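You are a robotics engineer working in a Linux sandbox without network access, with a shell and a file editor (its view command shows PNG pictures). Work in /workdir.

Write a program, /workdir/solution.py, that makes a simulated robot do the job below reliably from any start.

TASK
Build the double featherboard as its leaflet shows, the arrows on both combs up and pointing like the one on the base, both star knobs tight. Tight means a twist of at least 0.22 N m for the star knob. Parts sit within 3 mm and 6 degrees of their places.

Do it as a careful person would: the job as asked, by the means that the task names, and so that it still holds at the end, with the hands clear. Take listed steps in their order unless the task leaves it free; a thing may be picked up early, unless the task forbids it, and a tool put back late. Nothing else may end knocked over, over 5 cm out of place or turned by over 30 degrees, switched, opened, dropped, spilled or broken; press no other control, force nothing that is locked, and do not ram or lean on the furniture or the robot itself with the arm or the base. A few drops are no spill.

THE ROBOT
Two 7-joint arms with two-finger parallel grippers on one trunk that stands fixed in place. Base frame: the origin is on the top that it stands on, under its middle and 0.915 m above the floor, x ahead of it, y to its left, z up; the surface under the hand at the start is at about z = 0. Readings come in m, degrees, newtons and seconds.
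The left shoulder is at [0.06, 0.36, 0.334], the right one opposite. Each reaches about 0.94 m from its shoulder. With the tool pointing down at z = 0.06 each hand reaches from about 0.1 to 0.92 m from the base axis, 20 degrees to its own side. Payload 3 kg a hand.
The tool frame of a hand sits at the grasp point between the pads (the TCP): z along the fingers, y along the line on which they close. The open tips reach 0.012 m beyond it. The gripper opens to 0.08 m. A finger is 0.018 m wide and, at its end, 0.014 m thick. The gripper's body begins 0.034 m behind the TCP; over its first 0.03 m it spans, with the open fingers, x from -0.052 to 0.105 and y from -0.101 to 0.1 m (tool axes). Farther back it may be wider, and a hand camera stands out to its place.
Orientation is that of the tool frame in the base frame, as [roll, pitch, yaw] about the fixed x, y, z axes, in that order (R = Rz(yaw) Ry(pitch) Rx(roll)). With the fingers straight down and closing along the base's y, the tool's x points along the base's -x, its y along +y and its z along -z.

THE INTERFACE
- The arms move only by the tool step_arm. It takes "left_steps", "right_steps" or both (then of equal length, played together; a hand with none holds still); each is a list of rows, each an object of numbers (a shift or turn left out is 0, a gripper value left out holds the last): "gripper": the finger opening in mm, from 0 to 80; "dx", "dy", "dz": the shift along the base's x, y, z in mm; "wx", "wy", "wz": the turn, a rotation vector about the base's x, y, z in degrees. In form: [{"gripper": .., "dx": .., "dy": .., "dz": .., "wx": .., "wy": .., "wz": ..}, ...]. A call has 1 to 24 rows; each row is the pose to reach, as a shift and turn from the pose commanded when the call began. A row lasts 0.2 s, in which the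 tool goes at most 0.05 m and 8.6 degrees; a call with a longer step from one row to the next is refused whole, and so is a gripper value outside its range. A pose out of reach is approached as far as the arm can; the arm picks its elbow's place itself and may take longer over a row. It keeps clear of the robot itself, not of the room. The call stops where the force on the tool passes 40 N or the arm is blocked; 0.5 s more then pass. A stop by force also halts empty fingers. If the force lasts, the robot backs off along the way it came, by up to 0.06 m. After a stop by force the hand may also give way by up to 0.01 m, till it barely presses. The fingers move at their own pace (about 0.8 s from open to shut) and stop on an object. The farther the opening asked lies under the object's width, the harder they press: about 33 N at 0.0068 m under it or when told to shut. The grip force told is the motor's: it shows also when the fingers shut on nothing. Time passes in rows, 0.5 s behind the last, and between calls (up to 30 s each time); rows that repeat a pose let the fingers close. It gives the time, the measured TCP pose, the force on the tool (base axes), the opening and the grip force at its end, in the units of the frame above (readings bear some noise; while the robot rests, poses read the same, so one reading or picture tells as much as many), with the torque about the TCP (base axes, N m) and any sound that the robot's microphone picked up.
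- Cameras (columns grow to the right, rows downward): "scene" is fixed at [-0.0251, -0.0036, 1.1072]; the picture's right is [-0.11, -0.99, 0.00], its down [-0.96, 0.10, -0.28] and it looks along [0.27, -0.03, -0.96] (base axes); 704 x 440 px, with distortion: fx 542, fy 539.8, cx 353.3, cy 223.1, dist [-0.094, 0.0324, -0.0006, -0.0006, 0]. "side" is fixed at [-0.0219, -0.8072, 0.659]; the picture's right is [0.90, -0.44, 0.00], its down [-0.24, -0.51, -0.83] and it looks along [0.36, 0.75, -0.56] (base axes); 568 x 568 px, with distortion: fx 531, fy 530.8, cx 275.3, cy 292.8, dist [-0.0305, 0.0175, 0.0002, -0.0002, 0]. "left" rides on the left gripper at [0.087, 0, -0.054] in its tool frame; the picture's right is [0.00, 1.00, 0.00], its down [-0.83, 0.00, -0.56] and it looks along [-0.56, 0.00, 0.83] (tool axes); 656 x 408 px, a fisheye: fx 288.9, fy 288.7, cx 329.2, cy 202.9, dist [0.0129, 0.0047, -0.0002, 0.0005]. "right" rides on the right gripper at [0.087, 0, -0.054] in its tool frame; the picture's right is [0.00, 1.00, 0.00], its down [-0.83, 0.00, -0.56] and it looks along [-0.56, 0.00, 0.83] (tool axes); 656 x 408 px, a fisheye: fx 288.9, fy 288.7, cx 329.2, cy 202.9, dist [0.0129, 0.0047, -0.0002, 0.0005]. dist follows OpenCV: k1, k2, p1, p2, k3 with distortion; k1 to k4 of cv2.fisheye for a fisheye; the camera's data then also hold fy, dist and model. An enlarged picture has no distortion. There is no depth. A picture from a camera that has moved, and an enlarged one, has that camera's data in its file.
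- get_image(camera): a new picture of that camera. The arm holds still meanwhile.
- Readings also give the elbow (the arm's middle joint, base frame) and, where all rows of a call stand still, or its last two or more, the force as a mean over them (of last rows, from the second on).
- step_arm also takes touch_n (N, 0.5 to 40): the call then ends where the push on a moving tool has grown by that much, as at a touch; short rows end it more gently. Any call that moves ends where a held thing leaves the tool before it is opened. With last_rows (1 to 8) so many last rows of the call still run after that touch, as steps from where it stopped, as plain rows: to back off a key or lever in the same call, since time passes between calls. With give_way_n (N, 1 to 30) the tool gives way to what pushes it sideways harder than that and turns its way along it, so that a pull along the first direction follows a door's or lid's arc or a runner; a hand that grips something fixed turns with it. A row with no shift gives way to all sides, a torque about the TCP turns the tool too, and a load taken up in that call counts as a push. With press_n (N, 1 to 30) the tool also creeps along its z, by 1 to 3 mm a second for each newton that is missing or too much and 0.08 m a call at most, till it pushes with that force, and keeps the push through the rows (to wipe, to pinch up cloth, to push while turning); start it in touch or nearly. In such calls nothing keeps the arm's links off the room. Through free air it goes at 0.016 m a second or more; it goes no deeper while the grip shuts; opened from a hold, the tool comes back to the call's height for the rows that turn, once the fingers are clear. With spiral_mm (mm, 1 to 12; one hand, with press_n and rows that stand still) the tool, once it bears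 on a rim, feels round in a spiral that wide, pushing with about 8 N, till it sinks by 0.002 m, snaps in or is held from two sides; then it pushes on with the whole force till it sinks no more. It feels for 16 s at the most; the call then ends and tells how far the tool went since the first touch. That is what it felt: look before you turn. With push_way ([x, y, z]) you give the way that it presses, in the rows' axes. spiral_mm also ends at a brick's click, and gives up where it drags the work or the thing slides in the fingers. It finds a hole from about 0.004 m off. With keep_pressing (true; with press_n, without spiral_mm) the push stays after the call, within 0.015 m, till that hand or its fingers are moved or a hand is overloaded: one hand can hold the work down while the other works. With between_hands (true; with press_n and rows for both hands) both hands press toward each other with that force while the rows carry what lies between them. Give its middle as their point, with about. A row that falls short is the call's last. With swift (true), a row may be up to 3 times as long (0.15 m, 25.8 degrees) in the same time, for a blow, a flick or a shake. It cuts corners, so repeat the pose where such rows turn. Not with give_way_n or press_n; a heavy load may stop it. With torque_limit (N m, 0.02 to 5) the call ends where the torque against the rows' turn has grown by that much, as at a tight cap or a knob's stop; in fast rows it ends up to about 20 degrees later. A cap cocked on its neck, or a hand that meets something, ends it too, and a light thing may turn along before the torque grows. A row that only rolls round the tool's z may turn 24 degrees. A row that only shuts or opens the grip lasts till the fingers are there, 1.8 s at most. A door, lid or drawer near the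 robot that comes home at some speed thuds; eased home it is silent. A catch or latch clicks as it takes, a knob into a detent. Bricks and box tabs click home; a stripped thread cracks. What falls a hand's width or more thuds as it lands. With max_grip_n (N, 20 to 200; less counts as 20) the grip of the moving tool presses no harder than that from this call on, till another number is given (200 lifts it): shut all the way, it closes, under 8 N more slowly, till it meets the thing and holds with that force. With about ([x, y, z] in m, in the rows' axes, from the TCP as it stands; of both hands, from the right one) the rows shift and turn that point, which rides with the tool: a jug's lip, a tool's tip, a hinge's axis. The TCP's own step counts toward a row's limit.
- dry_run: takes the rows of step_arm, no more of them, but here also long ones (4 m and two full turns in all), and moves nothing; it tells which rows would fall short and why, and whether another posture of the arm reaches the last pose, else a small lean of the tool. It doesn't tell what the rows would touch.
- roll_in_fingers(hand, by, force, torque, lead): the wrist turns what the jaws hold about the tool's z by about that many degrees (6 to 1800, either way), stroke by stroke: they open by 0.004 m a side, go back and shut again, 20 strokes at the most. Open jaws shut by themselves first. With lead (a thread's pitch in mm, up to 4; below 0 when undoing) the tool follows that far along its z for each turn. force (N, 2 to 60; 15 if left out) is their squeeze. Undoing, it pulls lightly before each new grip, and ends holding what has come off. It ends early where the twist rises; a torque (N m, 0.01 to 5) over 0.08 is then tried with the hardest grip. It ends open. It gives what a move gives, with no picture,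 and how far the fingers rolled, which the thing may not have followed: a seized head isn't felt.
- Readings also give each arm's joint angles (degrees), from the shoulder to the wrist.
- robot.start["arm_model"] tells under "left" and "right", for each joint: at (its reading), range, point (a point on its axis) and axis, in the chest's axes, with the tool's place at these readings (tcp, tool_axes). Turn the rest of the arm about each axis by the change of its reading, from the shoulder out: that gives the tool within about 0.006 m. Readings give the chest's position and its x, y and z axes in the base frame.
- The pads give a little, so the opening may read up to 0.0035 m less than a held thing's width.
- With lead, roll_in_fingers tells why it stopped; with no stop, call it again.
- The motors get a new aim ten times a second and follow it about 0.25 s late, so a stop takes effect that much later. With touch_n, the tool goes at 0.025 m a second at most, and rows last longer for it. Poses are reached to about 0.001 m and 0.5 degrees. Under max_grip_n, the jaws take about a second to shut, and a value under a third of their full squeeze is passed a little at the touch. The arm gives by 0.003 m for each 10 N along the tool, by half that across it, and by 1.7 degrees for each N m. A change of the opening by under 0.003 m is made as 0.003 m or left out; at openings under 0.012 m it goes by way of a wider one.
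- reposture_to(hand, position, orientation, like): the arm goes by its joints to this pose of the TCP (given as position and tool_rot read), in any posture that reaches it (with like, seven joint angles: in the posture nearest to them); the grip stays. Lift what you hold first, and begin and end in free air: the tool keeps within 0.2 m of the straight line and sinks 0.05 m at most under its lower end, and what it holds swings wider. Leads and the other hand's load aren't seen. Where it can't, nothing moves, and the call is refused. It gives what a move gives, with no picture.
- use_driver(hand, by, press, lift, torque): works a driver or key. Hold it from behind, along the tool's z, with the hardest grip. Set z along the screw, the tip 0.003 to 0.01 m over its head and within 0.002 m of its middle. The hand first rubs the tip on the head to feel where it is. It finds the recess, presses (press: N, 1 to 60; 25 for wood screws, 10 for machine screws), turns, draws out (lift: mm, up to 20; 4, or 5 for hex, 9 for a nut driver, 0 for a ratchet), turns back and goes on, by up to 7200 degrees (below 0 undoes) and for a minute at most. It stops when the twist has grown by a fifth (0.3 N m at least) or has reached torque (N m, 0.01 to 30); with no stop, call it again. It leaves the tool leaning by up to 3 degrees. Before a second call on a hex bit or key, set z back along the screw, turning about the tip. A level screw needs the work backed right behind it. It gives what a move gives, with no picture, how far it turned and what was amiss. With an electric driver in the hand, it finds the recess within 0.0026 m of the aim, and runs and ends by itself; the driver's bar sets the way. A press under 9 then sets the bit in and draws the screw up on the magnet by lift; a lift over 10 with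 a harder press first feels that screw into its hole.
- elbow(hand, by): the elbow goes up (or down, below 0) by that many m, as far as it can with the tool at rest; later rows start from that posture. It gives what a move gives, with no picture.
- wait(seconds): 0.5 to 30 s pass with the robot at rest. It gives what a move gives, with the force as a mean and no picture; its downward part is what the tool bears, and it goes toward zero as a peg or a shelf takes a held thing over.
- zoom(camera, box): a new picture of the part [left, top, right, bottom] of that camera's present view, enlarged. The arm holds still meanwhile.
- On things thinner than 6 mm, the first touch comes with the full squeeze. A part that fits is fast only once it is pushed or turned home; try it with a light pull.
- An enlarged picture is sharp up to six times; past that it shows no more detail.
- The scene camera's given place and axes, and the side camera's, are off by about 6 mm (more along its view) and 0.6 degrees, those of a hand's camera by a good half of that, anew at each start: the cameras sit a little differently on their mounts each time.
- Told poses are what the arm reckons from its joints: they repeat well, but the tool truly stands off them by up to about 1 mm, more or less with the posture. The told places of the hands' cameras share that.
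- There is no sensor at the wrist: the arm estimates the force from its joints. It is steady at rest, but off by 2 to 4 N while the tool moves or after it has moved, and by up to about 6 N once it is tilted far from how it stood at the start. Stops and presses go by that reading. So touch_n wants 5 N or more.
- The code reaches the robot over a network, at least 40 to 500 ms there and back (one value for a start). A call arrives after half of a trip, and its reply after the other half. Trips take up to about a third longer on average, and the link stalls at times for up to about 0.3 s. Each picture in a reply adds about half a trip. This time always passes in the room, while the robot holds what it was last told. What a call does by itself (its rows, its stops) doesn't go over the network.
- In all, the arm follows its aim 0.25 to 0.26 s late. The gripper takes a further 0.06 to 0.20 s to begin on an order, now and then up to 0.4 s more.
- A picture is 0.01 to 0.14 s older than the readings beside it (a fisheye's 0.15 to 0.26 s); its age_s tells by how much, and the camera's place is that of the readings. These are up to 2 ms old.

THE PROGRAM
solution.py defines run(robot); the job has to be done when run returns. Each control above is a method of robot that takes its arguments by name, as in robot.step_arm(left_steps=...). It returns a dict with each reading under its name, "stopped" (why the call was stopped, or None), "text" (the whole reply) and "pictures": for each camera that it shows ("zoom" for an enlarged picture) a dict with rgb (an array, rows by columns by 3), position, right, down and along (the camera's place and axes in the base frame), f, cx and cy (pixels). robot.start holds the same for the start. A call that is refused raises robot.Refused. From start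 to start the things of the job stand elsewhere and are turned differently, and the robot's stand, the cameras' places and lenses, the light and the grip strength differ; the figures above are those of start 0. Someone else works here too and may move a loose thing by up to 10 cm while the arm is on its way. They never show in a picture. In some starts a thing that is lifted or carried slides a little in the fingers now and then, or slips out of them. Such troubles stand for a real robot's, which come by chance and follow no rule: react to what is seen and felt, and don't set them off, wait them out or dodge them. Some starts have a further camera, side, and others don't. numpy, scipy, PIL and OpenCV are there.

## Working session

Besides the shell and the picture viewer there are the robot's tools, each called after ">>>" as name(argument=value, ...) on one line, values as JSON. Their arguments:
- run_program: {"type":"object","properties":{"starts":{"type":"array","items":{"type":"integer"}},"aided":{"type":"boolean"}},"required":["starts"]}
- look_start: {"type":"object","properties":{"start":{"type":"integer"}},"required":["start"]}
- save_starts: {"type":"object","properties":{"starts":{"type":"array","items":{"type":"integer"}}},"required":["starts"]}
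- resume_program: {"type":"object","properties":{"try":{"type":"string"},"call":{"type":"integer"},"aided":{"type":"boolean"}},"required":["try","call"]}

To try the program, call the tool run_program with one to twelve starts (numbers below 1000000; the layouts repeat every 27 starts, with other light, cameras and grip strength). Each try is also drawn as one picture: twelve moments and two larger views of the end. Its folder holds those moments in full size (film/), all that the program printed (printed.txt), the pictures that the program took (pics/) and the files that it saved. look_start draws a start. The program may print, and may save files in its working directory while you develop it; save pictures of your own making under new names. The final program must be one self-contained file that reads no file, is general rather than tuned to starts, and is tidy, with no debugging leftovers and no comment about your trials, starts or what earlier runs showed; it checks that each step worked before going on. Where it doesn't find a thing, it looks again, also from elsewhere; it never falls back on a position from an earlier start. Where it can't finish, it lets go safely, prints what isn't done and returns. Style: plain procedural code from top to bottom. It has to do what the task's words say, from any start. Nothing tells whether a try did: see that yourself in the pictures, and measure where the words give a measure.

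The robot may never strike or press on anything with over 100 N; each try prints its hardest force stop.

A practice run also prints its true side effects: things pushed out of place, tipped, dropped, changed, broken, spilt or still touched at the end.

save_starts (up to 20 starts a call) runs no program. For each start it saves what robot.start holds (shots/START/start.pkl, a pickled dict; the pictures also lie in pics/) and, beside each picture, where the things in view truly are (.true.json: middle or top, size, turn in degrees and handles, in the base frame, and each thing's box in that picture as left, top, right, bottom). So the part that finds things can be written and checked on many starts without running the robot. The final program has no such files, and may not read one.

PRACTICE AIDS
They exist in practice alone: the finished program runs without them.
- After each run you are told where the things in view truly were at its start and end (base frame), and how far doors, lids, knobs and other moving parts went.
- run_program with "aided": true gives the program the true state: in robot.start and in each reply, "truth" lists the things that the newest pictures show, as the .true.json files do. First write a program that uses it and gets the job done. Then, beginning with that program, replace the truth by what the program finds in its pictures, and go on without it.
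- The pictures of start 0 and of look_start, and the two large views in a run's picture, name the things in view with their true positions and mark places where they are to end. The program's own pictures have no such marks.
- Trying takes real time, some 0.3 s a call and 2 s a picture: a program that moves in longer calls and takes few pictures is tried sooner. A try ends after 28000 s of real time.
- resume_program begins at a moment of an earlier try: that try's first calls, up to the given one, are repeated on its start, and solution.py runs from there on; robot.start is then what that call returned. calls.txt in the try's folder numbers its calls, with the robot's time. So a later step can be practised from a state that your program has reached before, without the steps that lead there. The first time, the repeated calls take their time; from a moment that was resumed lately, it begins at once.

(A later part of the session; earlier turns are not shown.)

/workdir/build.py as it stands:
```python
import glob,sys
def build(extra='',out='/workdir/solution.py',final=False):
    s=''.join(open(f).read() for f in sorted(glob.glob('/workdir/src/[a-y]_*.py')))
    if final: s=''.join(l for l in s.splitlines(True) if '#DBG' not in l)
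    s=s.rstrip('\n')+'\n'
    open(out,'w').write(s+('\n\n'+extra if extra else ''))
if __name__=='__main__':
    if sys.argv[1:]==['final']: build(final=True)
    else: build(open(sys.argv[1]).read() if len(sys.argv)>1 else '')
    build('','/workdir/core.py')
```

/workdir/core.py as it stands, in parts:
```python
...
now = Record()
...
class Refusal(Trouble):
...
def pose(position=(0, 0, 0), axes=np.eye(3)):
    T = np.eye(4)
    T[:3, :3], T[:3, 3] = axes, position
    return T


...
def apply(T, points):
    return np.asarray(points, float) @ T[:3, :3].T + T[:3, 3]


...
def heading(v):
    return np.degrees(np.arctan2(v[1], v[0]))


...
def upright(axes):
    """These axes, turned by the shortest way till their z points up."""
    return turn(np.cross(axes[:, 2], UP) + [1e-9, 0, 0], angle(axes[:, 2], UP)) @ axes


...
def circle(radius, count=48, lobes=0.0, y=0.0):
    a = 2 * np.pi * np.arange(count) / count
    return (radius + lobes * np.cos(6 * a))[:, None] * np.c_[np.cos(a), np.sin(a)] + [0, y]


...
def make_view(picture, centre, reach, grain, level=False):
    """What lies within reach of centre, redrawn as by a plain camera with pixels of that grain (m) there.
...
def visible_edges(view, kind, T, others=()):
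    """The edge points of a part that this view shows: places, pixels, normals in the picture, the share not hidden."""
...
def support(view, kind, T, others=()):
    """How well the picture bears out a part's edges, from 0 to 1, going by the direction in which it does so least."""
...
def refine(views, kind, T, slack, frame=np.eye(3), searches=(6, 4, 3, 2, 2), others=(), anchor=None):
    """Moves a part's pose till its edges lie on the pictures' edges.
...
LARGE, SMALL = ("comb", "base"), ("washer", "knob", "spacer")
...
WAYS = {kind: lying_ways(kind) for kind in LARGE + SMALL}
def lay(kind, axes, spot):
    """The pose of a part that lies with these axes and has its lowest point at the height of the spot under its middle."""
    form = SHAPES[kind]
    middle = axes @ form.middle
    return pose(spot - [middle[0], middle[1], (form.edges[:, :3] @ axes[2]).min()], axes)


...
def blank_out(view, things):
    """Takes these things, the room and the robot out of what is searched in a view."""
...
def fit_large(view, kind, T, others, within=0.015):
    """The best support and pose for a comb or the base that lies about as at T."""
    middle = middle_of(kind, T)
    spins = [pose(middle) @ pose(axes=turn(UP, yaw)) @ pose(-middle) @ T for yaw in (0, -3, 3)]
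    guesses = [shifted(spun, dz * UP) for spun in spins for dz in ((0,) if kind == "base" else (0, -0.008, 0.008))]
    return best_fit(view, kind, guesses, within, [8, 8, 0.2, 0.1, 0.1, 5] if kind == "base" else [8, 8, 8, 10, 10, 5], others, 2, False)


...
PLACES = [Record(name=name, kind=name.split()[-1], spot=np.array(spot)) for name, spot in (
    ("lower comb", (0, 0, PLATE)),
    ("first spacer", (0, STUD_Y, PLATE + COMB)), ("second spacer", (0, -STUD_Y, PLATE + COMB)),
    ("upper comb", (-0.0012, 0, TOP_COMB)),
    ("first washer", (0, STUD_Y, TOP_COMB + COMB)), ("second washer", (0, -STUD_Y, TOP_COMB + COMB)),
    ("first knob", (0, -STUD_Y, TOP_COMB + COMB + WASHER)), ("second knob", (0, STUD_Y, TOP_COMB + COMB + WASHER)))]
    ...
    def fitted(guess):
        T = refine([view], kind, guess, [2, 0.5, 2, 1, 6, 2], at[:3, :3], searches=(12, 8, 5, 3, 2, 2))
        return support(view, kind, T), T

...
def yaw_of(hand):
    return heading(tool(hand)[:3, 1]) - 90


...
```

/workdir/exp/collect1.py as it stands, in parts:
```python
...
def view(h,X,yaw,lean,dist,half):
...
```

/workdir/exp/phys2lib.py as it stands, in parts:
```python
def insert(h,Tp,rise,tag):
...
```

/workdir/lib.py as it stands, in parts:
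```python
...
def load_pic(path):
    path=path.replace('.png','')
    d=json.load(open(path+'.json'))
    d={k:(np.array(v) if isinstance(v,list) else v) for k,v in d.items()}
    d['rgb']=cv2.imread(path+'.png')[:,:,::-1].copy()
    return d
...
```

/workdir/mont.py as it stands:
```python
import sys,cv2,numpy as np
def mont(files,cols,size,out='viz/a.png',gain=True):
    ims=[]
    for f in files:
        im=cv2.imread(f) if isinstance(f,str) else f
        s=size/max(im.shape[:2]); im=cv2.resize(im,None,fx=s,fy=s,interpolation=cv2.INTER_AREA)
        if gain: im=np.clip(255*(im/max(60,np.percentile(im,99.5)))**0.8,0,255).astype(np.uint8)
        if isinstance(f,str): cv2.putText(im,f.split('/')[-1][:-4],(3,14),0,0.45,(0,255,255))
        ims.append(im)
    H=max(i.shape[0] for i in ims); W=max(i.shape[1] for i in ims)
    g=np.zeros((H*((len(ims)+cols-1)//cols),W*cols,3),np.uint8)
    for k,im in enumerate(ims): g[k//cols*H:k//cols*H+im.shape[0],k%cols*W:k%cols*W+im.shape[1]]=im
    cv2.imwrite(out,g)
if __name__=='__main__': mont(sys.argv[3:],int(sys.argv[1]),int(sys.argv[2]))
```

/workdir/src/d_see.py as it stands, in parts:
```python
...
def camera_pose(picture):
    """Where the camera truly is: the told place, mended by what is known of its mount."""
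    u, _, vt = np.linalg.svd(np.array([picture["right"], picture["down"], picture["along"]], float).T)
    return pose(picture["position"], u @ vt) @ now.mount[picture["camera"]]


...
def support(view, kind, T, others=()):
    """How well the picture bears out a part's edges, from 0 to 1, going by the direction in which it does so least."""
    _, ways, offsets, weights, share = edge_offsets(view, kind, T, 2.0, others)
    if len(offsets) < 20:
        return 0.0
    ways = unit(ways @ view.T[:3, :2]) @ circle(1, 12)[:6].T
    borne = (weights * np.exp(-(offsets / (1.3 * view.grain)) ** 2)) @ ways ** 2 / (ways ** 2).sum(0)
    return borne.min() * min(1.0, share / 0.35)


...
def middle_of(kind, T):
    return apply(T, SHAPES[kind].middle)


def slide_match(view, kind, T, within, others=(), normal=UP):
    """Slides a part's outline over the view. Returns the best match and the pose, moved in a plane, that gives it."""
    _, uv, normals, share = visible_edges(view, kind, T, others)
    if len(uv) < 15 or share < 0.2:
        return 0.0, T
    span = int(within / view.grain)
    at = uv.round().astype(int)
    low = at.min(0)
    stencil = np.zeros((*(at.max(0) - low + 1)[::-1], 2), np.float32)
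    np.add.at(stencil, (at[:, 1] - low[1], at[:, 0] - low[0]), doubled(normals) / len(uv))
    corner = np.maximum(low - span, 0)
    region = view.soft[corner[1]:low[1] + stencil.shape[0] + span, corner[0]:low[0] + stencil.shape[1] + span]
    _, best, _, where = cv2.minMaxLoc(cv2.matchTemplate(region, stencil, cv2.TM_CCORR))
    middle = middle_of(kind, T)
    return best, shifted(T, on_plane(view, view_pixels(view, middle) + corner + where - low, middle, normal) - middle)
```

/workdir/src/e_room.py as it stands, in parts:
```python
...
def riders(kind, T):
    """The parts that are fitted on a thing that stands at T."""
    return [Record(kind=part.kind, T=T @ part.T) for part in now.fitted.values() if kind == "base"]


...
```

```bash
cd /workdir; cat > exp/ld.py <<'EOF'
import sys,pickle,glob,numpy as np,cv2
sys.path.insert(0,'/workdir')
import core
from core import *
np.set_printoptions(precision=2,suppress=True,linewidth=200)
def load(f):
    d=pickle.load(open(f,'rb'))
    now.mount=d['mount']; now.board=d['board']; now.things=d['things']; now.fitted=d['fitted']; now.held=d['held']; now.board_colour=d['colour']; now.reply=d['reply']; now.misses=[]
    d['view']=make_view(d['picture'],d['centre'],d['reach'],d['grain'])
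    return d
def show(view,items):
    im=np.clip(255*(view.image/np.percentile(view.image,99.5))**0.8,0,255).astype(np.uint8)[:,:,::-1].copy()
    for kind,T,others in items:
        for u in visible_edges(view,kind,T,others)[1]: cv2.circle(im,tuple(u.round().astype(int)),1,(0,0,255),-1)
    return im
EOF
cat > exp/b1.py <<'EOF'
from ld import *
for f in sorted(glob.glob('/workdir/runs/021_start27/v*_base.pkl')):
    d=load(f); v=d['view']; kind,T,others=d['items'][0]
    T0=pose([T[0,3],T[1,3],0.012],upright(T[:3,:3]))
    out=[]
    for sl in ([8,8,0.2,0.1,0.1,5],[8,8,1,0.1,0.1,5],[8,8,1,0.4,0.4,5],[8,8,3,1,1,5]):
        F=refine([v],'base',T0,sl,searches=(4,3,2,2,2),others=others)
        tips=apply(F,[[0,0.045,0.079],[0,-0.045,0.079]])*1000-[310,0,91]
        out.append(f"{tips[0]-[0,45,0]}{tips[1]+[0,45,0]} {support(v,'base',F,others):.2f}")
    cam=d['picture']['camera']
    print(f[-18:-9],cam[0],f"{round(yaw_of(cam)):4d}",len(visible_edges(v,'base',T0,others)[0]),' | '.join(out).replace('  ',' '))
EOF
python3 build.py; cd exp; python3 b1.py
```

```text
7/v004_92 r   90 285 [ 0.7 -0.94 -0. ][ 0.8 -0.94 -0.02] 0.48 | [ 0.38 -0.59 -0.54][ 0.06 -0.59 -0.55] 0.50 | [ 0.35 -0.7 -0.19][ 0.05 -0.7 -0.39] 0.52 | [ 0.26 -0.65 -0.23][-0.15 -0.65 -0.52] 0.53
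/v006_106 r -270 136 [ 0.36 -1.27 -0.03][-0.31 -1.27 -0.03] 0.44 | [ 0.01 -0.82 -0.27][-0.51 -0.81 -0.27] 0.47 | [-0.05 -0.8 -0.24][-0.55 -0.8 -0.24] 0.46 | [-0.18 -0.86 -0.05][-0.63 -0.86 -0.26] 0.46
/v008_111 r   90 140 [ 0.25 -0.78 -0.04][-0.23 -0.78 -0.04] 0.52 | [ 0.11 -0.45 -0.21][-0.38 -0.44 -0.22] 0.54 | [ 0.07 -0.55 -0.09][-0.39 -0.55 -0.17] 0.56 | [-0.17 -0.95 0.5 ][-0.52 -0.95 -0.28] 0.53
/v010_116 r   90 356 [ 0.65 -0.86 -0.03][ 0.09 -0.85 -0.05] 0.45 | [ 0.49 -0.51 -0.48][-0.03 -0.51 -0.51] 0.46 | [ 0.44 -0.68 -0.34][-0.03 -0.68 -0.59] 0.47 | [ 0.44 -0.66 -0.51][-0.04 -0.65 -0.92] 0.47
/v013_136 r    0 250 [-0.01 -0.04 -0.04][-0.06 -0.04 -0.04] 0.50 | [ 0.2 -0.13 -0.49][ 0.01 -0.13 -0.5 ] 0.52 | [ 0.11 -0.14 -0.43][-0.08 -0.14 -0.49] 0.52 | [ 0.1 -0.16 -0.6 ][-0.13 -0.16 -0.61] 0.51
/v015_152 r    0 241 [ 0.01 0.21 -0.03][-0.01 0.21 -0.04] 0.49 | [ 0.22 0.13 -0.59][ 0.04 0.13 -0.59] 0.50 | [ 0.04 0.13 -0.45][-0.13 0.13 -0.49] 0.50 | [-0.1  0.19 -0.7 ][-0.32 0.19 -0.51] 0.50
/v018_178 l    0 228 [-0.1  0.35 -0.01][-0.6  0.35 -0. ] 0.56 | [-0.09 0.36 -0.06][-0.58 0.37 -0.06] 0.57 | [-0.09 0.37 -0.08][-0.77 0.37 -0.02] 0.58 | [-0.26 0.37 -0.1 ][-1.16 0.37 0.02] 0.59
/v020_194 l    0 226 [-0.55 -0.06 -0.02][-0.86 -0.06 -0.01] 0.53 | [-0.52 -0.03 -0.16][-0.79 -0.03 -0.16] 0.55 | [-0.51 -0.  -0.19][-0.94 -0.  -0.08] 0.55 | [-0.59 0.05 -0.22][-1.36 0.05 0.14] 0.52
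/v024_247 r   90 173 [ 0.63 -0.83 -0. ][ 0.41 -0.83 -0. ] 0.44 | [ 0.55 -0.64 -0.18][ 0.15 -0.64 -0.18] 0.44 | [ 0.54 -0.64 -0.17][ 0.15 -0.64 -0.2 ] 0.45 | [ 0.22 -0.15 -0.67][-0.54 -0.15 -0.77] 0.45
/v026_259 r -270 50 [ 0.6 -1.41 -0.01][ 0.05 -1.41 -0.02] 0.57 | [ 0.43 -1.17 -0.26][-0.03 -1.16 -0.27] 0.64 | [ 0.46 -1.24 -0.23][ 0.01 -1.24 -0.37] 0.70 | [ 0.43 -1.07 -0.32][ 0.  -1.07 -0.52] 0.69
/v028_263 r -270 210 [ 0.39 -0.6 -0.01][-0.06 -0.6 -0.02] 0.55 | [ 0.27 -0.37 -0.28][-0.11 -0.36 -0.3 ] 0.56 | [ 0.24 -0.52 -0.19][-0.12 -0.51 -0.41] 0.57 | [ 0.23 -0.51 -0.41][-0.13 -0.51 -0.86] 0.58
/v031_291 l  -90 159 [-0.52 0.16 -0.03][-0.99 0.17 -0.03] 0.66 | [-0.6 -0.17 -0.37][-1.06 -0.17 -0.37] 0.72 | [-0.57 -0.21 -0.41][-1.04 -0.21 -0.43] 0.73 | [-0.53 -0.62 -0.8 ][-1.02 -0.62 -1. ] 0.78
/v033_296 l  -90 159 [-0.65 -0.11 -0.02][-0.98 -0.11 -0.02] 0.72 | [-0.68 -0.24 -0.16][-1.01 -0.24 -0.17] 0.75 | [-0.61 -0.45 -0.38][-0.96 -0.45 -0.49] 0.77 | [-0.55 -0.64 -0.54][-0.94 -0.64 -0.75] 0.77
/v035_305 l  -90 157 [-0.84 0.4 -0.03][-1.18 0.4 -0.02] 0.68 | [-0.92 0.04 -0.39][-1.25 0.04 -0.39] 0.72 | [-0.88 -0.02 -0.45][-1.23 -0.02 -0.48] 0.73 | [-0.83 -0.38 -0.8 ][-1.19 -0.38 -0.98] 0.76
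/v037_319 l  -90 170 [-0.58 0.26 -0.03][-0.95 0.26 -0.04] 0.64 | [-0.7 -0.16 -0.57][-1.04 -0.16 -0.6 ] 0.74 | [-0.65 -0.32 -0.58][-1.02 -0.32 -0.77] 0.79 | [-0.6 -0.51 -0.8 ][-1.  -0.51 -1.03] 0.81
/v040_341 r   90 149 [-0.36 -1.33 -0.03][-0.95 -1.33 -0.04] 0.72 | [-0.47 -1.01 -0.39][-1.  -1.01 -0.4 ] 0.73 | [-0.46 -1.05 -0.34][-0.99 -1.04 -0.42] 0.73 | [-0.47 -0.82 -0.58][-0.97 -0.82 -0.68] 0.73
/v042_371 r   89 162 [ 0.45 -1.86 -0.02][ 1.19 -1.85 -0.04] 0.74 | [ 0.39 -1.64 -0.24][ 1.16 -1.64 -0.27] 0.75 | [ 0.4 -1.72 -0.2 ][ 1.16 -1.71 -0.36] 0.76 | [ 0.4 -1.68 -0.27][ 1.15 -1.68 -0.48] 0.76
/v045_392 r    0 178 [ 0.82 -1.58 -0.02][ 1.56 -1.57 -0.03] 0.55 | [ 1.08 -1.48 -0.65][ 1.6 -1.48 -0.65] 0.58 | [ 0.87 -1.52 -0.6 ][ 1.34 -1.51 -0.63] 0.59 | [ 0.57 -1.57 -0.6 ][ 1.01 -1.57 -0.74] 0.59
/v047_412 r    5 169 [ 0.88 -2.43 -0.03][ 1.46 -2.43 -0.03] 0.51 | [ 1.01 -2.19 -0.57][ 1.65 -2.18 -0.57] 0.54 | [ 0.93 -2.26 -0.5 ][ 1.32 -2.26 -0.47] 0.55 | [ 0.48 -2.53 -0.44][ 1.03 -2.53 -1.11] 0.52
/v049_416 r    0 156 [ 0.74 -2.41 -0.03][ 1.37 -2.41 -0.03] 0.61 | [ 0.92 -2.21 -0.75][ 1.51 -2.21 -0.75] 0.68 | [ 0.73 -2.26 -0.62][ 1.21 -2.26 -0.59] 0.70 | [ 0.3 -2.59 -0.36][ 0.84 -2.59 -0.81] 0.68
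/v051_591 r    0 158 [ 1.34 -2.25 -0.02][ 2.1 -2.25 -0.02] 0.57 | [ 1.46 -2.07 -0.63][ 2.27 -2.07 -0.63] 0.61 | [ 1.31 -2.09 -0.54][ 2.08 -2.08 -0.53] 0.63 | [ 0.87 -2.38 -0.34][ 1.77 -2.37 -0.89] 0.67
/v054_617 l    0 156 [ 0.22 -1.94 -0. ][ 1.59 -1.93 -0.01] 0.57 | [ 0.27 -1.96 -0.12][ 1.64 -1.95 -0.13] 0.56 | [ 0.2 -2.01 -0.06][ 1.59 -2.  -0.14] 0.56 | [-0.07 -2.09 -0.03][ 1.18 -2.08 -0.08] 0.57
/v056_640 l -186 26 [ 13.99 -15.05  0. ][ 11.39 -15.01  0. ] 0.37 | [ 14.01 -15.05  0.02][ 11.42 -15.01  0.02] 0.37 | [ 13.99 -15.05  0.03][ 11.38 -15.02  0.01] 0.37 | [ 13.94 -15.08  0.14][ 11.23 -15.04  0.11] 0.37
```

```bash
cd /workdir; R=runs/021_start27; awk '$2>636 && $2<830' $R/calls.txt | grep -v step_arm | head -70 | tr '\n' ';'; echo; ls $R/pics | grep -v zoom | grep json | tr '\n' ' ' | cut -c1-1500; cat $R/pics/003_left.json
```

```text
321 640.4 s zoom;322 640.9 s zoom;323 645.9 s reposture_to;324 648.4 s reposture_to;326 649.8 s get_image;327 651.5 s zoom;328 653.5 s zoom;329 654.1 s zoom;330 656.9 s zoom;331 659.5 s zoom;332 666.1 s zoom;333 673.2 s reposture_to;334 674.9 s reposture_to;336 676.4 s get_image;337 678.2 s zoom;338 680.1 s zoom;339 680.7 s zoom;340 687.5 s zoom;341 692.0 s zoom;342 699.7 s zoom;343 708.5 s reposture_to;344 709.9 s reposture_to;345 710.1 s get_image;346 712.0 s zoom;347 714.1 s zoom;348 714.7 s zoom;349 717.8 s zoom;350 720.1 s zoom;351 725.6 s zoom;352 734.6 s reposture_to;353 736.5 s reposture_to;354 736.7 s get_image;355 738.5 s zoom;356 740.5 s zoom;357 741.0 s zoom;358 742.8 s zoom;359 747.8 s zoom;360 751.5 s zoom;361 752.8 s reposture_to;362 755.1 s reposture_to;363 757.5 s reposture_to;364 757.7 s get_image;365 759.6 s zoom;366 761.5 s zoom;367 762.1 s zoom;368 763.4 s zoom;369 764.2 s zoom;370 765.5 s zoom;371 767.9 s reposture_to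;372 769.3 s reposture_to;373 769.5 s get_image;374 771.4 s zoom;375 773.5 s zoom;376 774.1 s zoom;377 779.0 s zoom;378 784.6 s zoom;379 788.2 s zoom;380 792.5 s reposture_to;381 795.1 s reposture_to;382 795.4 s get_image;383 797.3 s zoom;384 799.5 s zoom;385 800.1 s zoom;386 806.0 s zoom;387 808.7 s zoom;388 810.7 s zoom;389 822.3 s reposture_to;390 822.5 s get_image;391 824.5 s zoom;392 826.5 s zoom;
000_left.json 000_right.json 000_scene.json 000_side.json 003_left.json 017_right.json 057_right.json 066_right.json 067_right.json 072_right.json 073_right.json 1002_right.json 1011_left.json 1020_right.json 1029_left.json 1038_right.json 1047_right.json 1056_right.json 1065_left.json 1074_right.json 1082_right.json 1091_left.json 1100_left.json 1109_right.json 1118_left.json 1127_right.json 1137_left.json 1146_right.json 1154_right.json 1163_right.json 1172_left.json 1181_right.json 1189_right.json 1199_left.json 1207_left.json 1216_right.json 1225_left.json 1234_right.json 1244_left.json 1253_right.json 1261_right.json 1270_right.json 1279_left.json 1288_right.json 1296_right.json 1306_left.json 1314_left.json 1323_right.json 1332_left.json 1341_right.json 1351_left.json 1360_right.json 1368_right.json 1377_right.json 1386_left.json 1395_right.json 1404_left.json 1412_left.json 1420_left.json 1430_right.json 1439_right.json 1449_right.json 1458_left.json 1467_right.json 146_left.json 1476_right.json 1485_left.json 1493_left.json 1503_right.json 1512_left.json 1521_right.json 1530_left.json 1539_right.json 1547_right.json 1556_right.json 1565_left.json 1575_right.json 1583_right.json 158_right.json 1592_left.json 1600_left.json 1609_right.json 1618_left.json 1627_right.json 1637_left.json 1646_right.json 1654_right.json 1663_right.json 166_right.json 1672_left.json 167_right.json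 1681_right.json 1689_right.json 1698_left.json 1706_left.json 1716_right.json 1725_left.json 17
{"position": [0.3353, 0.1902, 0.4612], "right": [0.0027, 1.0, -0.0017], "down": [0.9644, -0.0021, 0.2645], "along": [0.2645, -0.0024, -0.9644], "f": 288.9, "cx": 329.2, "cy": 202.9, "fy": 288.7, "dist": [0.0129, 0.0047, -0.0002, 0.0005], "model": "fisheye", "age_s": 0.214}
```

```bash
cd /workdir; P=runs/021_start27/pics; python3 mont.py 3 520 $P/326_*.png $P/327_*.png $P/328_*.png $P/382_*.png $P/383_*.png $P/384_*.png
```

```text
[ WARN:0@0.021] global loadsave.cpp:275 findDecoder imread_('runs/021_start27/pics/326_*.png'): can't open/read file: check file path/integrity
Traceback (most recent call last):
  File "/workdir/mont.py", line 14, in <module>
    if __name__=='__main__': mont(sys.argv[3:],int(sys.argv[1]),int(sys.argv[2]))
                             ~~~~^^^^^^^^^^^^^^^^^^^^^^^^^^^^^^^^^^^^^^^^^^^^^^^^
  File "/workdir/mont.py", line 6, in mont
    s=size/max(im.shape[:2]); im=cv2.resize(im,None,fx=s,fy=s,interpolation=cv2.INTER_AREA)
               ^^^^^^^^
AttributeError: 'NoneType' object has no attribute 'shape'
```

View /workdir/viz/a.png

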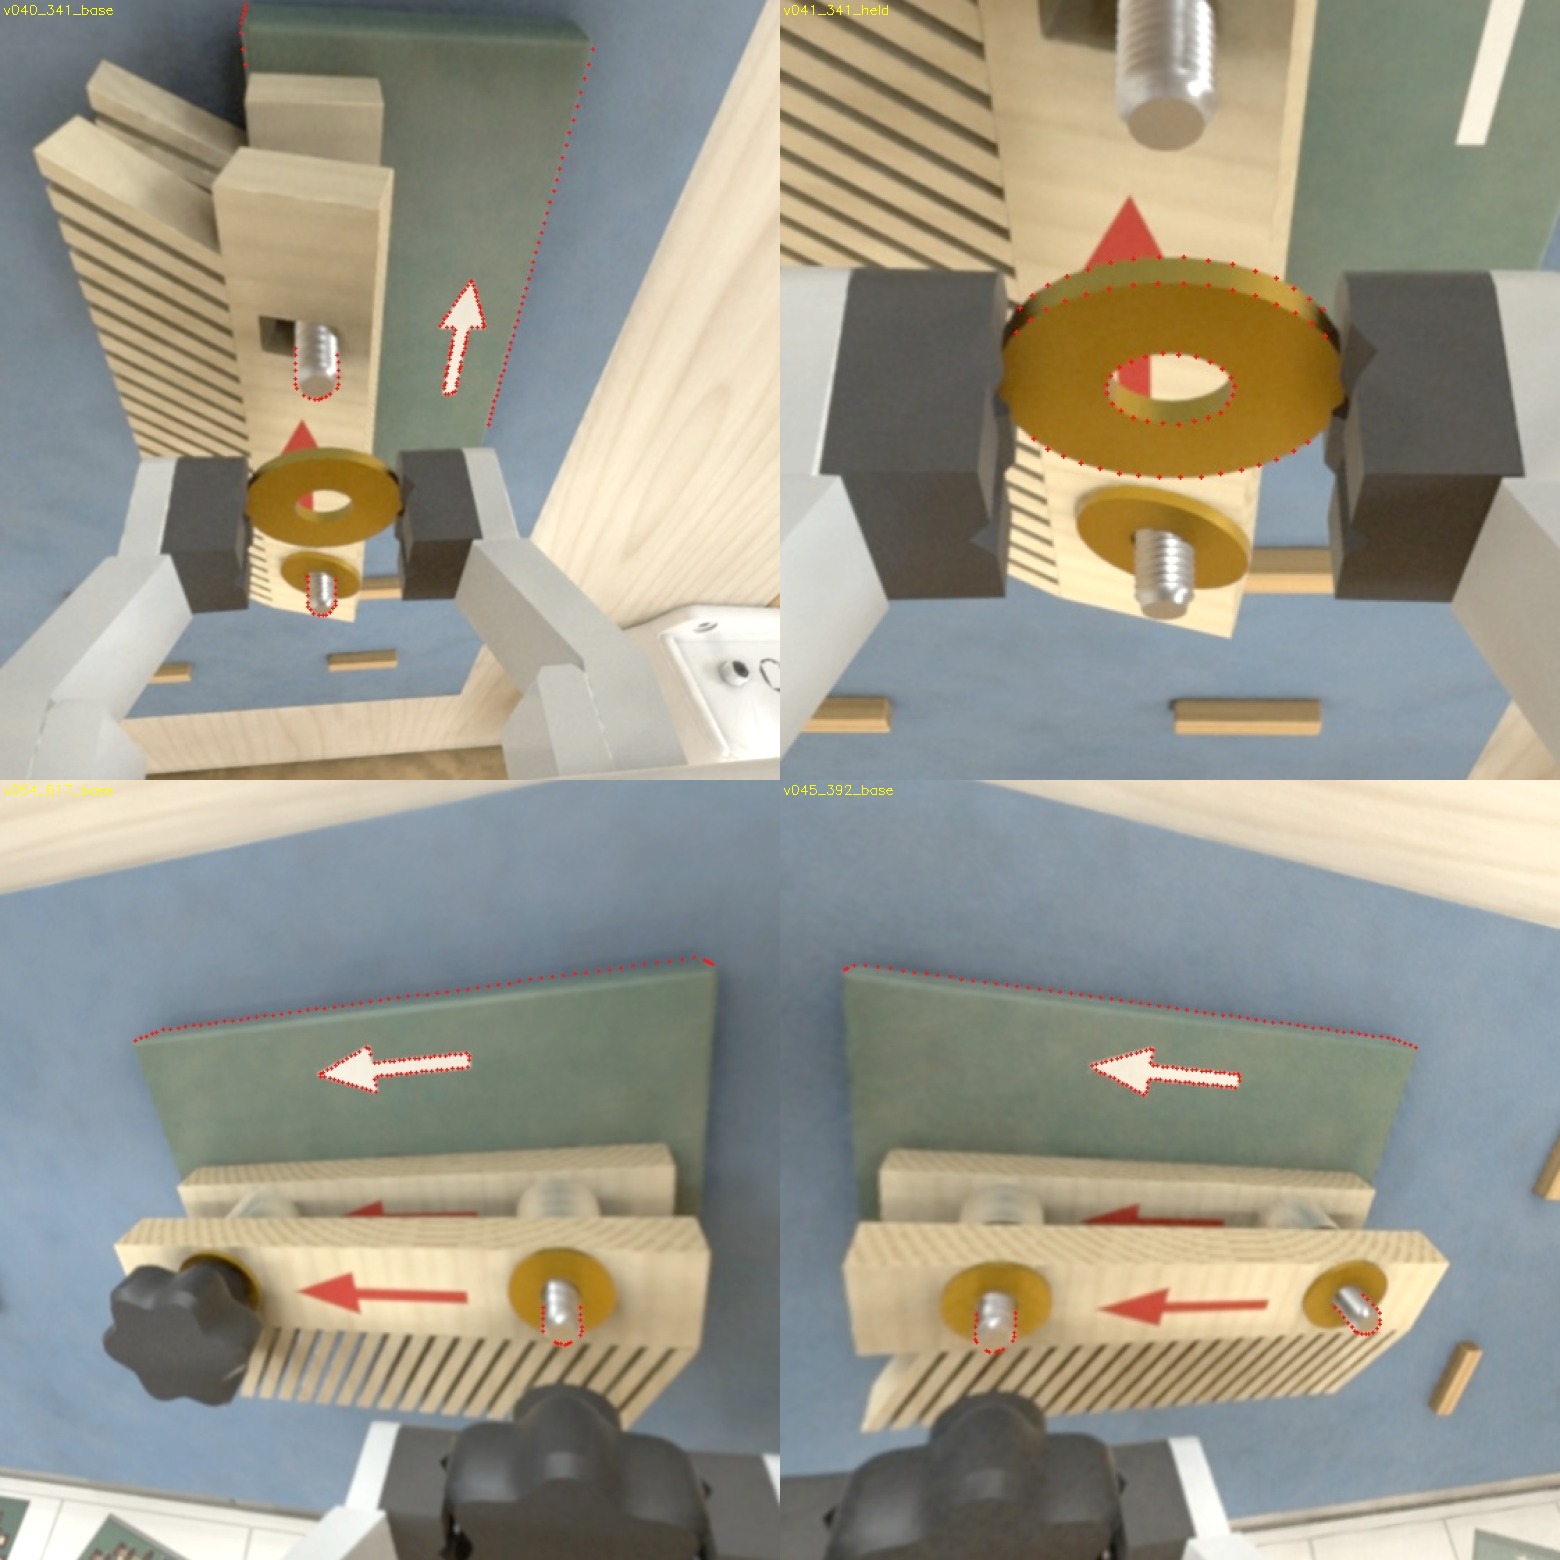

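```bash
cd /workdir; P=runs/021_start27/pics; ls $P | grep png | sort -n | awk -F_ '$1>=315 && $1<=400' | tr '\n' ' '
```

```text
340_zoom.png 341_zoom.png 345_zoom.png 356_zoom.png 357_zoom.png 368_zoom.png 369_zoom.png 373_right.png 374_zoom.png 375_zoom.png 376_zoom.png 377_zoom.png 378_zoom.png 379_zoom.png 384_left.png 385_zoom.png 386_zoom.png 387_zoom.png 388_zoom.png 389_zoom.png 390_zoom.png 394_right.png 395_zoom.png 396_zoom.png 397_zoom.png 398_zoom.png 399_zoom.png 400_zoom.png 
```

```bash
cd /workdir; P=runs/021_start27/pics; python3 mont.py 3 520 $P/373_right.png $P/374_zoom.png $P/375_zoom.png $P/384_left.png $P/385_zoom.png $P/386_zoom.png
```

```text
(no output)
```

View /workdir/viz/a.png

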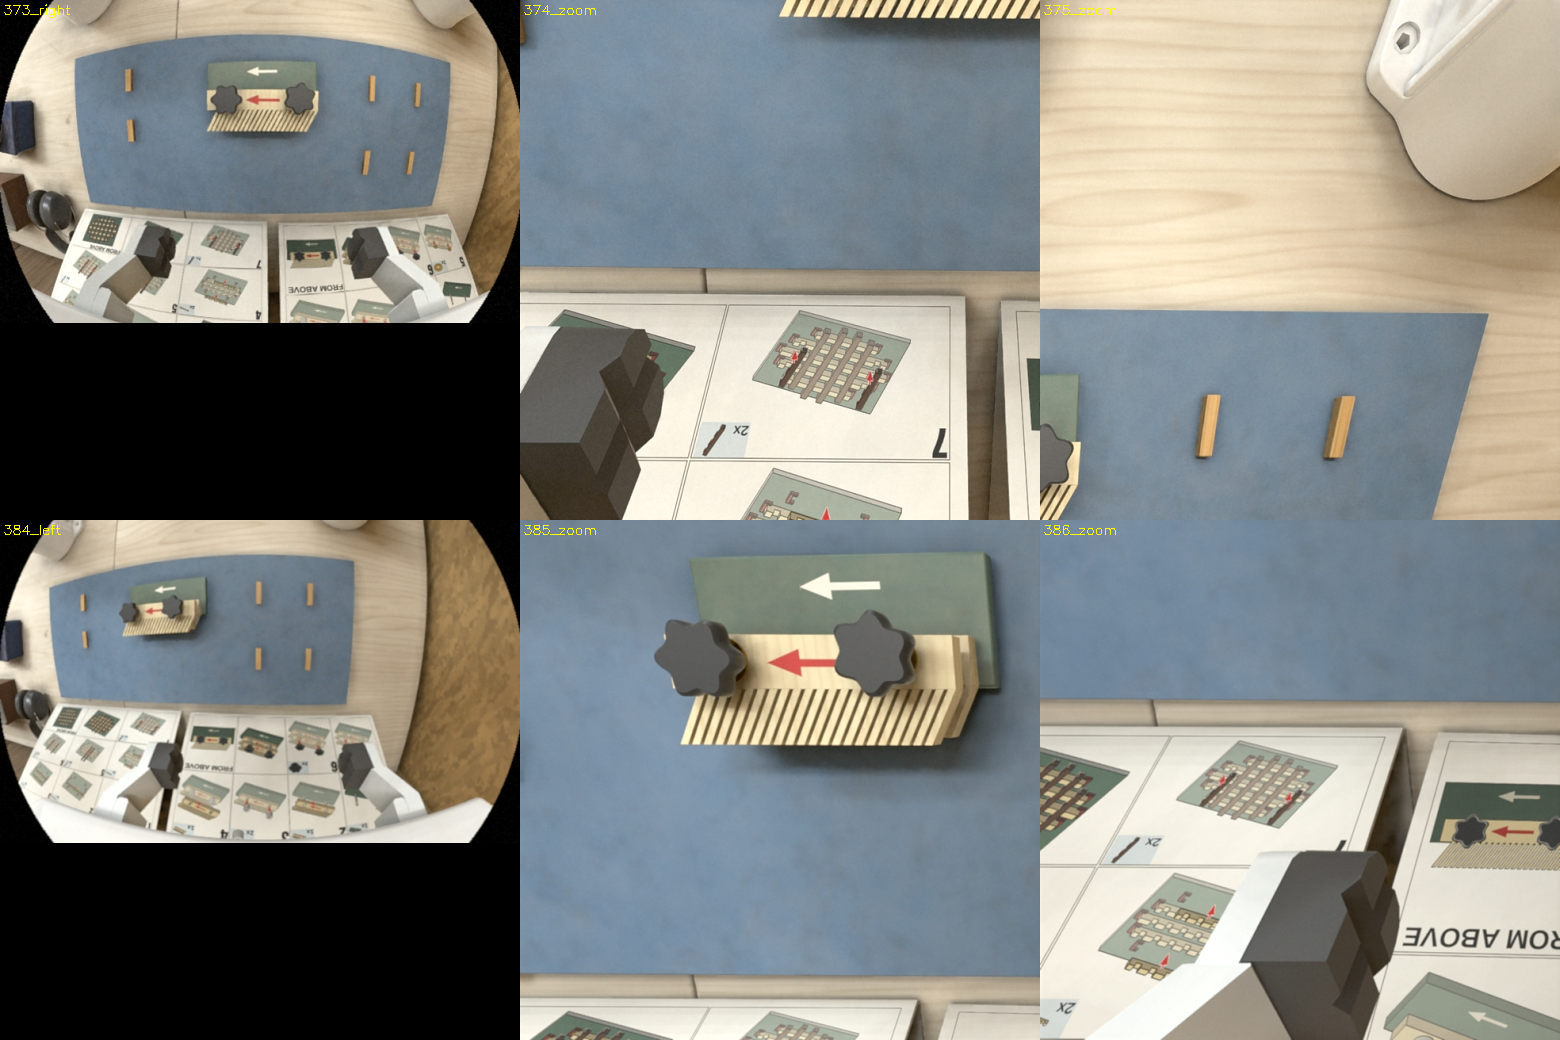

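```bash
cd /workdir; python3 - <<'EOF'
import re
def sub(f,a,b,n=1):
    s=open('src/'+f).read(); assert s.count(a)>=1,(f,a); assert n!=1 or s.count(a)==1,(f,a,s.count(a)); open('src/'+f,'w').write(s.replace(a,b))
sub('d_see.py','''    if len(uv) < 15 or share < 0.2:
        return 0.0, T
    span''','''    if len(uv) < 15 or share < 0.2:
        return 0.0, T
    for comb in [part for part in riders(kind, T) if part.kind == "comb"][-1:]:
        _, comb_uv, comb_normals, _ = visible_edges(view, "comb", comb.T, others)
        uv, normals = np.vstack([uv, comb_uv]), np.vstack([normals, comb_normals])
    span''')
sub('d_see.py','''    return borne.min() * min(1.0, share / 0.35)''','''    return borne.min() * min(1.0, share / 0.35, len(offsets) / (70 if kind in LARGE else 20))''')
sub('e_room.py','''    return [Record(kind=part.kind, T=T @ part.T) for part in now.fitted.values() if kind == "base"]''',
'''    parts = sorted(now.fitted.values(), key=lambda part: part.T[2, 3]) if kind == "base" else []
    return [Record(kind=part.kind, T=T @ part.T) for part in parts]''')
sub('e_room.py','that stands at T."""','that stands at T, from the bottom up."""')
EOF
python3 build.py
cat > exp/b2.py <<'EOF'
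from ld import *
import lib,time
d=load(glob.glob('/workdir/runs/021_start27/v057*.pkl')[0])
now.things=[]
fs=sorted((f for f in glob.glob('/workdir/runs/021_start27/pics/*.png') if 'zoom' not in f),key=lambda f:int(f.split('/')[-1].split('_')[0]))
for f in [f for f in fs if int(f.split('/')[-1].split('_')[0])>370][:26]:
    p=lib.load_pic(f); cam=f.split('_')[-1][:-4]; p.update(camera=cam,hiders=[])
    C=camera_pose(p); sight=C[:3,2]
    centre=np.array([0.34,np.clip(C[1,3],-0.12,0.12),0.012]); reach=0.2
    t=time.time()
    ov=make_view(p,centre,reach+0.1,reach/110,level=True); blank_out(ov,[])
    m,T=max((slide_match(ov,'base',lay('base',axes,centre),reach) for axes in WAYS['base'][0]),key=lambda x:x[0])
    v=make_view(p,middle_of('base',T),0.125,0.001)
    m2,T2=fit_large(v,'base',T,[])
    print(f[-14:],C[:3,3],f'{m:.2f}',T[:3,3]*1000,round(heading(T[:3,0])),f'{m2:.2f}',T2[:3,3]*1000,round(time.time()-t,1))
EOF
cd exp; python3 b2.py
```

```text
/373_right.png [ 0.31 -0.    0.38] 0.32 [305.59   0.12  12.  ] 0 0.27 [312.21  -0.96  12.  ] 1.6
s/384_left.png [0.34 0.19 0.47] 0.30 [192.46 -32.61  12.  ] 180 0.06 [206.18 -21.34  12.  ] 1.5
/394_right.png [ 0.34 -0.25  0.45] 0.29 [306.87   7.76  12.  ] 4 0.36 [312.74  -1.84  12.  ] 1.4
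/403_right.png [0.16 0.   0.39] 0.30 [310.75  -1.83  12.  ] 0 0.08 [315.26  -1.82  12.  ] 1.4
/414_right.png [ 0.31 -0.5   0.39] 0.22 [346.6  -52.09  12.  ] 180 0.04 [342.46 -58.36  12.  ] 1.4
s/423_left.png [0.36 0.45 0.4 ] 0.30 [303.7 -10.8  12. ] 0 0.37 [310.06  -3.97  12.  ] 1.5
/433_right.png [ 0.3  -0.07  0.32] 0.34 [192.84  18.51  12.  ] 180 0.05 [209.58  21.37  12.  ] 1.5
/441_right.png [ 0.3  -0.35  0.32] 0.22 [348.04 -52.74  12.  ] 180 0.05 [344.22 -49.39  12.  ] 1.2
s/451_left.png [0.3  0.21 0.33] 0.25 [200.34 299.97  12.  ] -8 0.07 [195.5 314.6  12. ] 1.0
s/460_left.png [0.3  0.08 0.33] 0.34 [189.13 -38.34  12.  ] 180 0.12 [207.15 -43.18  12.  ] 1.5
/470_right.png [ 0.3  -0.21  0.32] 0.34 [ 458.48 -299.48   12.  ] 176 0.02 [ 468.34 -289.32   12.  ] 1.2
s/479_left.png [0.3  0.36 0.33] 0.27 [254.79 -11.32  12.  ] 180 0.14 [264.53 -13.86  12.  ] 1.2
/489_right.png [ 0.31 -0.    0.38] 0.34 [307.33  -0.96  12.  ] 0 0.26 [312.21  -1.55  12.  ] 1.3
s/498_left.png [0.34 0.19 0.47] 0.29 [306.87 -15.07  12.  ] 0 0.26 [310.09  -2.19  12.  ] 1.3
/508_right.png [ 0.34 -0.25  0.45] 0.27 [306.87   7.77  12.  ] 4 0.37 [312.8   -1.92  12.  ] 1.1
/516_right.png [0.16 0.   0.39] 0.32 [310.76  -1.03  12.  ] 0 0.05 [315.14  -0.14  12.  ] 1.0
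/526_right.png [ 0.31 -0.5   0.39] 0.22 [307.27  -6.8   12.  ] 0 0.41 [313.63  -3.28  12.  ] 1.0
s/535_left.png [0.36 0.45 0.4 ] 0.30 [303.71 -10.79  12.  ] 0 0.34 [309.96  -1.9   12.  ] 1.2
/544_right.png [ 0.3  -0.07  0.32] 0.33 [192.83  28.29  12.  ] 180 0.08 [210.1   33.04  12.  ] 1.4
/553_right.png [ 0.3  -0.35  0.32] 0.26 [ 192.82 -120.     12.  ] 180 0.04 [ 209.95 -123.18   12.  ] 1.4
s/562_left.png [0.3  0.21 0.34] 0.24 [198.6  298.25  12.  ] -8 0.08 [195.87 317.42  12.  ] 1.4
s/571_left.png [0.3  0.08 0.33] 0.28 [149.38  -9.38  12.  ] 180 0.23 [142.69 -20.81  12.  ] 1.9
s/579_left.png [0.34 0.19 0.47] 0.29 [305.11 -15.07  12.  ] 0 0.33 [309.4   -1.66  12.  ] 1.8
s/588_left.png [ 0.31 -0.    0.4 ] 0.30 [305.5   -0.79  12.  ] 0 0.24 [310.48  -0.28  12.  ] 1.5
s/596_left.png [0.34 0.19 0.47] 0.29 [303.36 -15.07  12.  ] 0 0.32 [309.79  -1.34  12.  ] 1.3
/605_right.png [ 0.34 -0.25  0.45] 0.28 [306.87   9.52  12.  ] 4 0.38 [312.56  -0.56  12.  ] 1.5
```

```bash
cd /workdir/exp; cat > b2.py <<'EOF'
from ld import *
import lib,time
d=load(glob.glob('/workdir/runs/021_start27/v057*.pkl')[0])
now.things=[]
for p in PLACES:
    if p.name in now.fitted and p.kind=='comb': now.fitted[p.name].T=pose(p.spot)
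fs=sorted((f for f in glob.glob('/workdir/runs/021_start27/pics/*.png') if 'zoom' not in f),key=lambda f:int(f.split('/')[-1].split('_')[0]))
ims=[]
for f in [f for f in fs if int(f.split('/')[-1].split('_')[0])>370][:23]:
    p=lib.load_pic(f); cam=f.split('_')[-1][:-4]; p.update(camera=cam,hiders=[])
    C=camera_pose(p); sight=C[:3,2]
    centre=np.array([0.34,np.clip(C[1,3],-0.12,0.12),0.012]); reach=0.2
    t=time.time()
    ov=make_view(p,centre,reach+0.1,reach/110,level=True); blank_out(ov,[])
    ms=sorted((slide_match(ov,'base',lay('base',axes,centre),reach) for axes in WAYS['base'][0]),key=lambda x:-x[0])
    m,T=ms[0]
    good=lambda T: np.linalg.norm(T[:2,3]-[0.311,-0.002])<0.025 and abs(heading(T[:3,0]))<15
    mt=max([m for m,T in ms if good(T)],default=0); mf=max([m for m,T in ms if not good(T)],default=0)
    Tt=pose([0.311,-0.002,0.012]); m3,T3=slide_match(ov,'base',Tt,0.01)
    print(f[-14:],C[:3,3],f'true {mt:.2f} false {mf:.2f} local {m3:.2f}',T3[:3,3]*1000)
    if len(ims)<4:
        im=show(ov,[('base',T3,[]),('comb',T3@pose(PLACES[3].spot),[])]); ims.append(im); ims.append((np.linalg.norm(ov.soft,axis=-1)*255).astype(np.uint8)[...,None].repeat(3,-1))
import os; os.chdir('/workdir'); import mont; mont.mont(ims,2,700,gain=False)
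EOF
python3 b2.py
```

```text
/373_right.png [ 0.31 -0.    0.38] true 0.46 false 0.25 local 0.51 [312.74  -0.26  12.  ]
s/384_left.png [0.34 0.19 0.47] true 0.40 false 0.28 local 0.42 [311.  -2.  12.]
/394_right.png [ 0.34 -0.25  0.45] true 0.36 false 0.26 local 0.42 [314.5  -2.   12. ]
/403_right.png [0.16 0.   0.39] true 0.40 false 0.27 local 0.45 [314.48  -2.    12.  ]
/414_right.png [ 0.31 -0.5   0.39] true 0.29 false 0.20 local 0.45 [316.22  -3.74  12.  ]
s/423_left.png [0.36 0.45 0.4 ] true 0.38 false 0.23 local 0.42 [311.  -2.  12.]
/433_right.png [ 0.3  -0.07  0.32] true 0.38 false 0.27 local 0.42 [314.45  -0.28  12.  ]
/441_right.png [ 0.3  -0.35  0.32] true 0.25 false 0.23 local 0.36 [316.17  -2.    12.  ]
s/451_left.png [0.3  0.21 0.33] true 0.00 false 0.26 local 0.00 [311.  -2.  12.]
s/460_left.png [0.3  0.08 0.33] true 0.41 false 0.27 local 0.41 [312.73  -0.27  12.  ]
/470_right.png [ 0.3  -0.21  0.32] true 0.00 false 0.36 local 0.00 [311.  -2.  12.]
s/479_left.png [0.3  0.36 0.33] true 0.21 false 0.25 local 0.33 [311.    -0.27  12.  ]
/489_right.png [ 0.31 -0.    0.38] true 0.46 false 0.26 local 0.50 [312.74  -0.26  12.  ]
s/498_left.png [0.34 0.19 0.47] true 0.39 false 0.29 local 0.43 [312.75  -3.75  12.  ]
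/508_right.png [ 0.34 -0.25  0.45] true 0.36 false 0.25 local 0.41 [314.5  -2.   12. ]
/516_right.png [0.16 0.   0.39] true 0.41 false 0.27 local 0.48 [314.48  -2.    12.  ]
/526_right.png [ 0.31 -0.5   0.39] true 0.30 false 0.21 local 0.45 [316.22  -3.74  12.  ]
s/535_left.png [0.36 0.45 0.4 ] true 0.38 false 0.24 local 0.43 [311.     1.49  12.  ]
/544_right.png [ 0.3  -0.07  0.32] true 0.38 false 0.27 local 0.40 [314.45  -0.28  12.  ]
/553_right.png [ 0.3  -0.35  0.32] true 0.25 false 0.22 local 0.37 [314.45  -3.72  12.  ]
s/562_left.png [0.3  0.21 0.34] true 0.00 false 0.26 local 0.00 [311.  -2.  12.]
s/571_left.png [0.3  0.08 0.33] true 0.41 false 0.27 local 0.42 [312.73  -0.27  12.  ]
s/579_left.png [0.34 0.19 0.47] true 0.40 false 0.28 local 0.44 [311.  -2.  12.]
```

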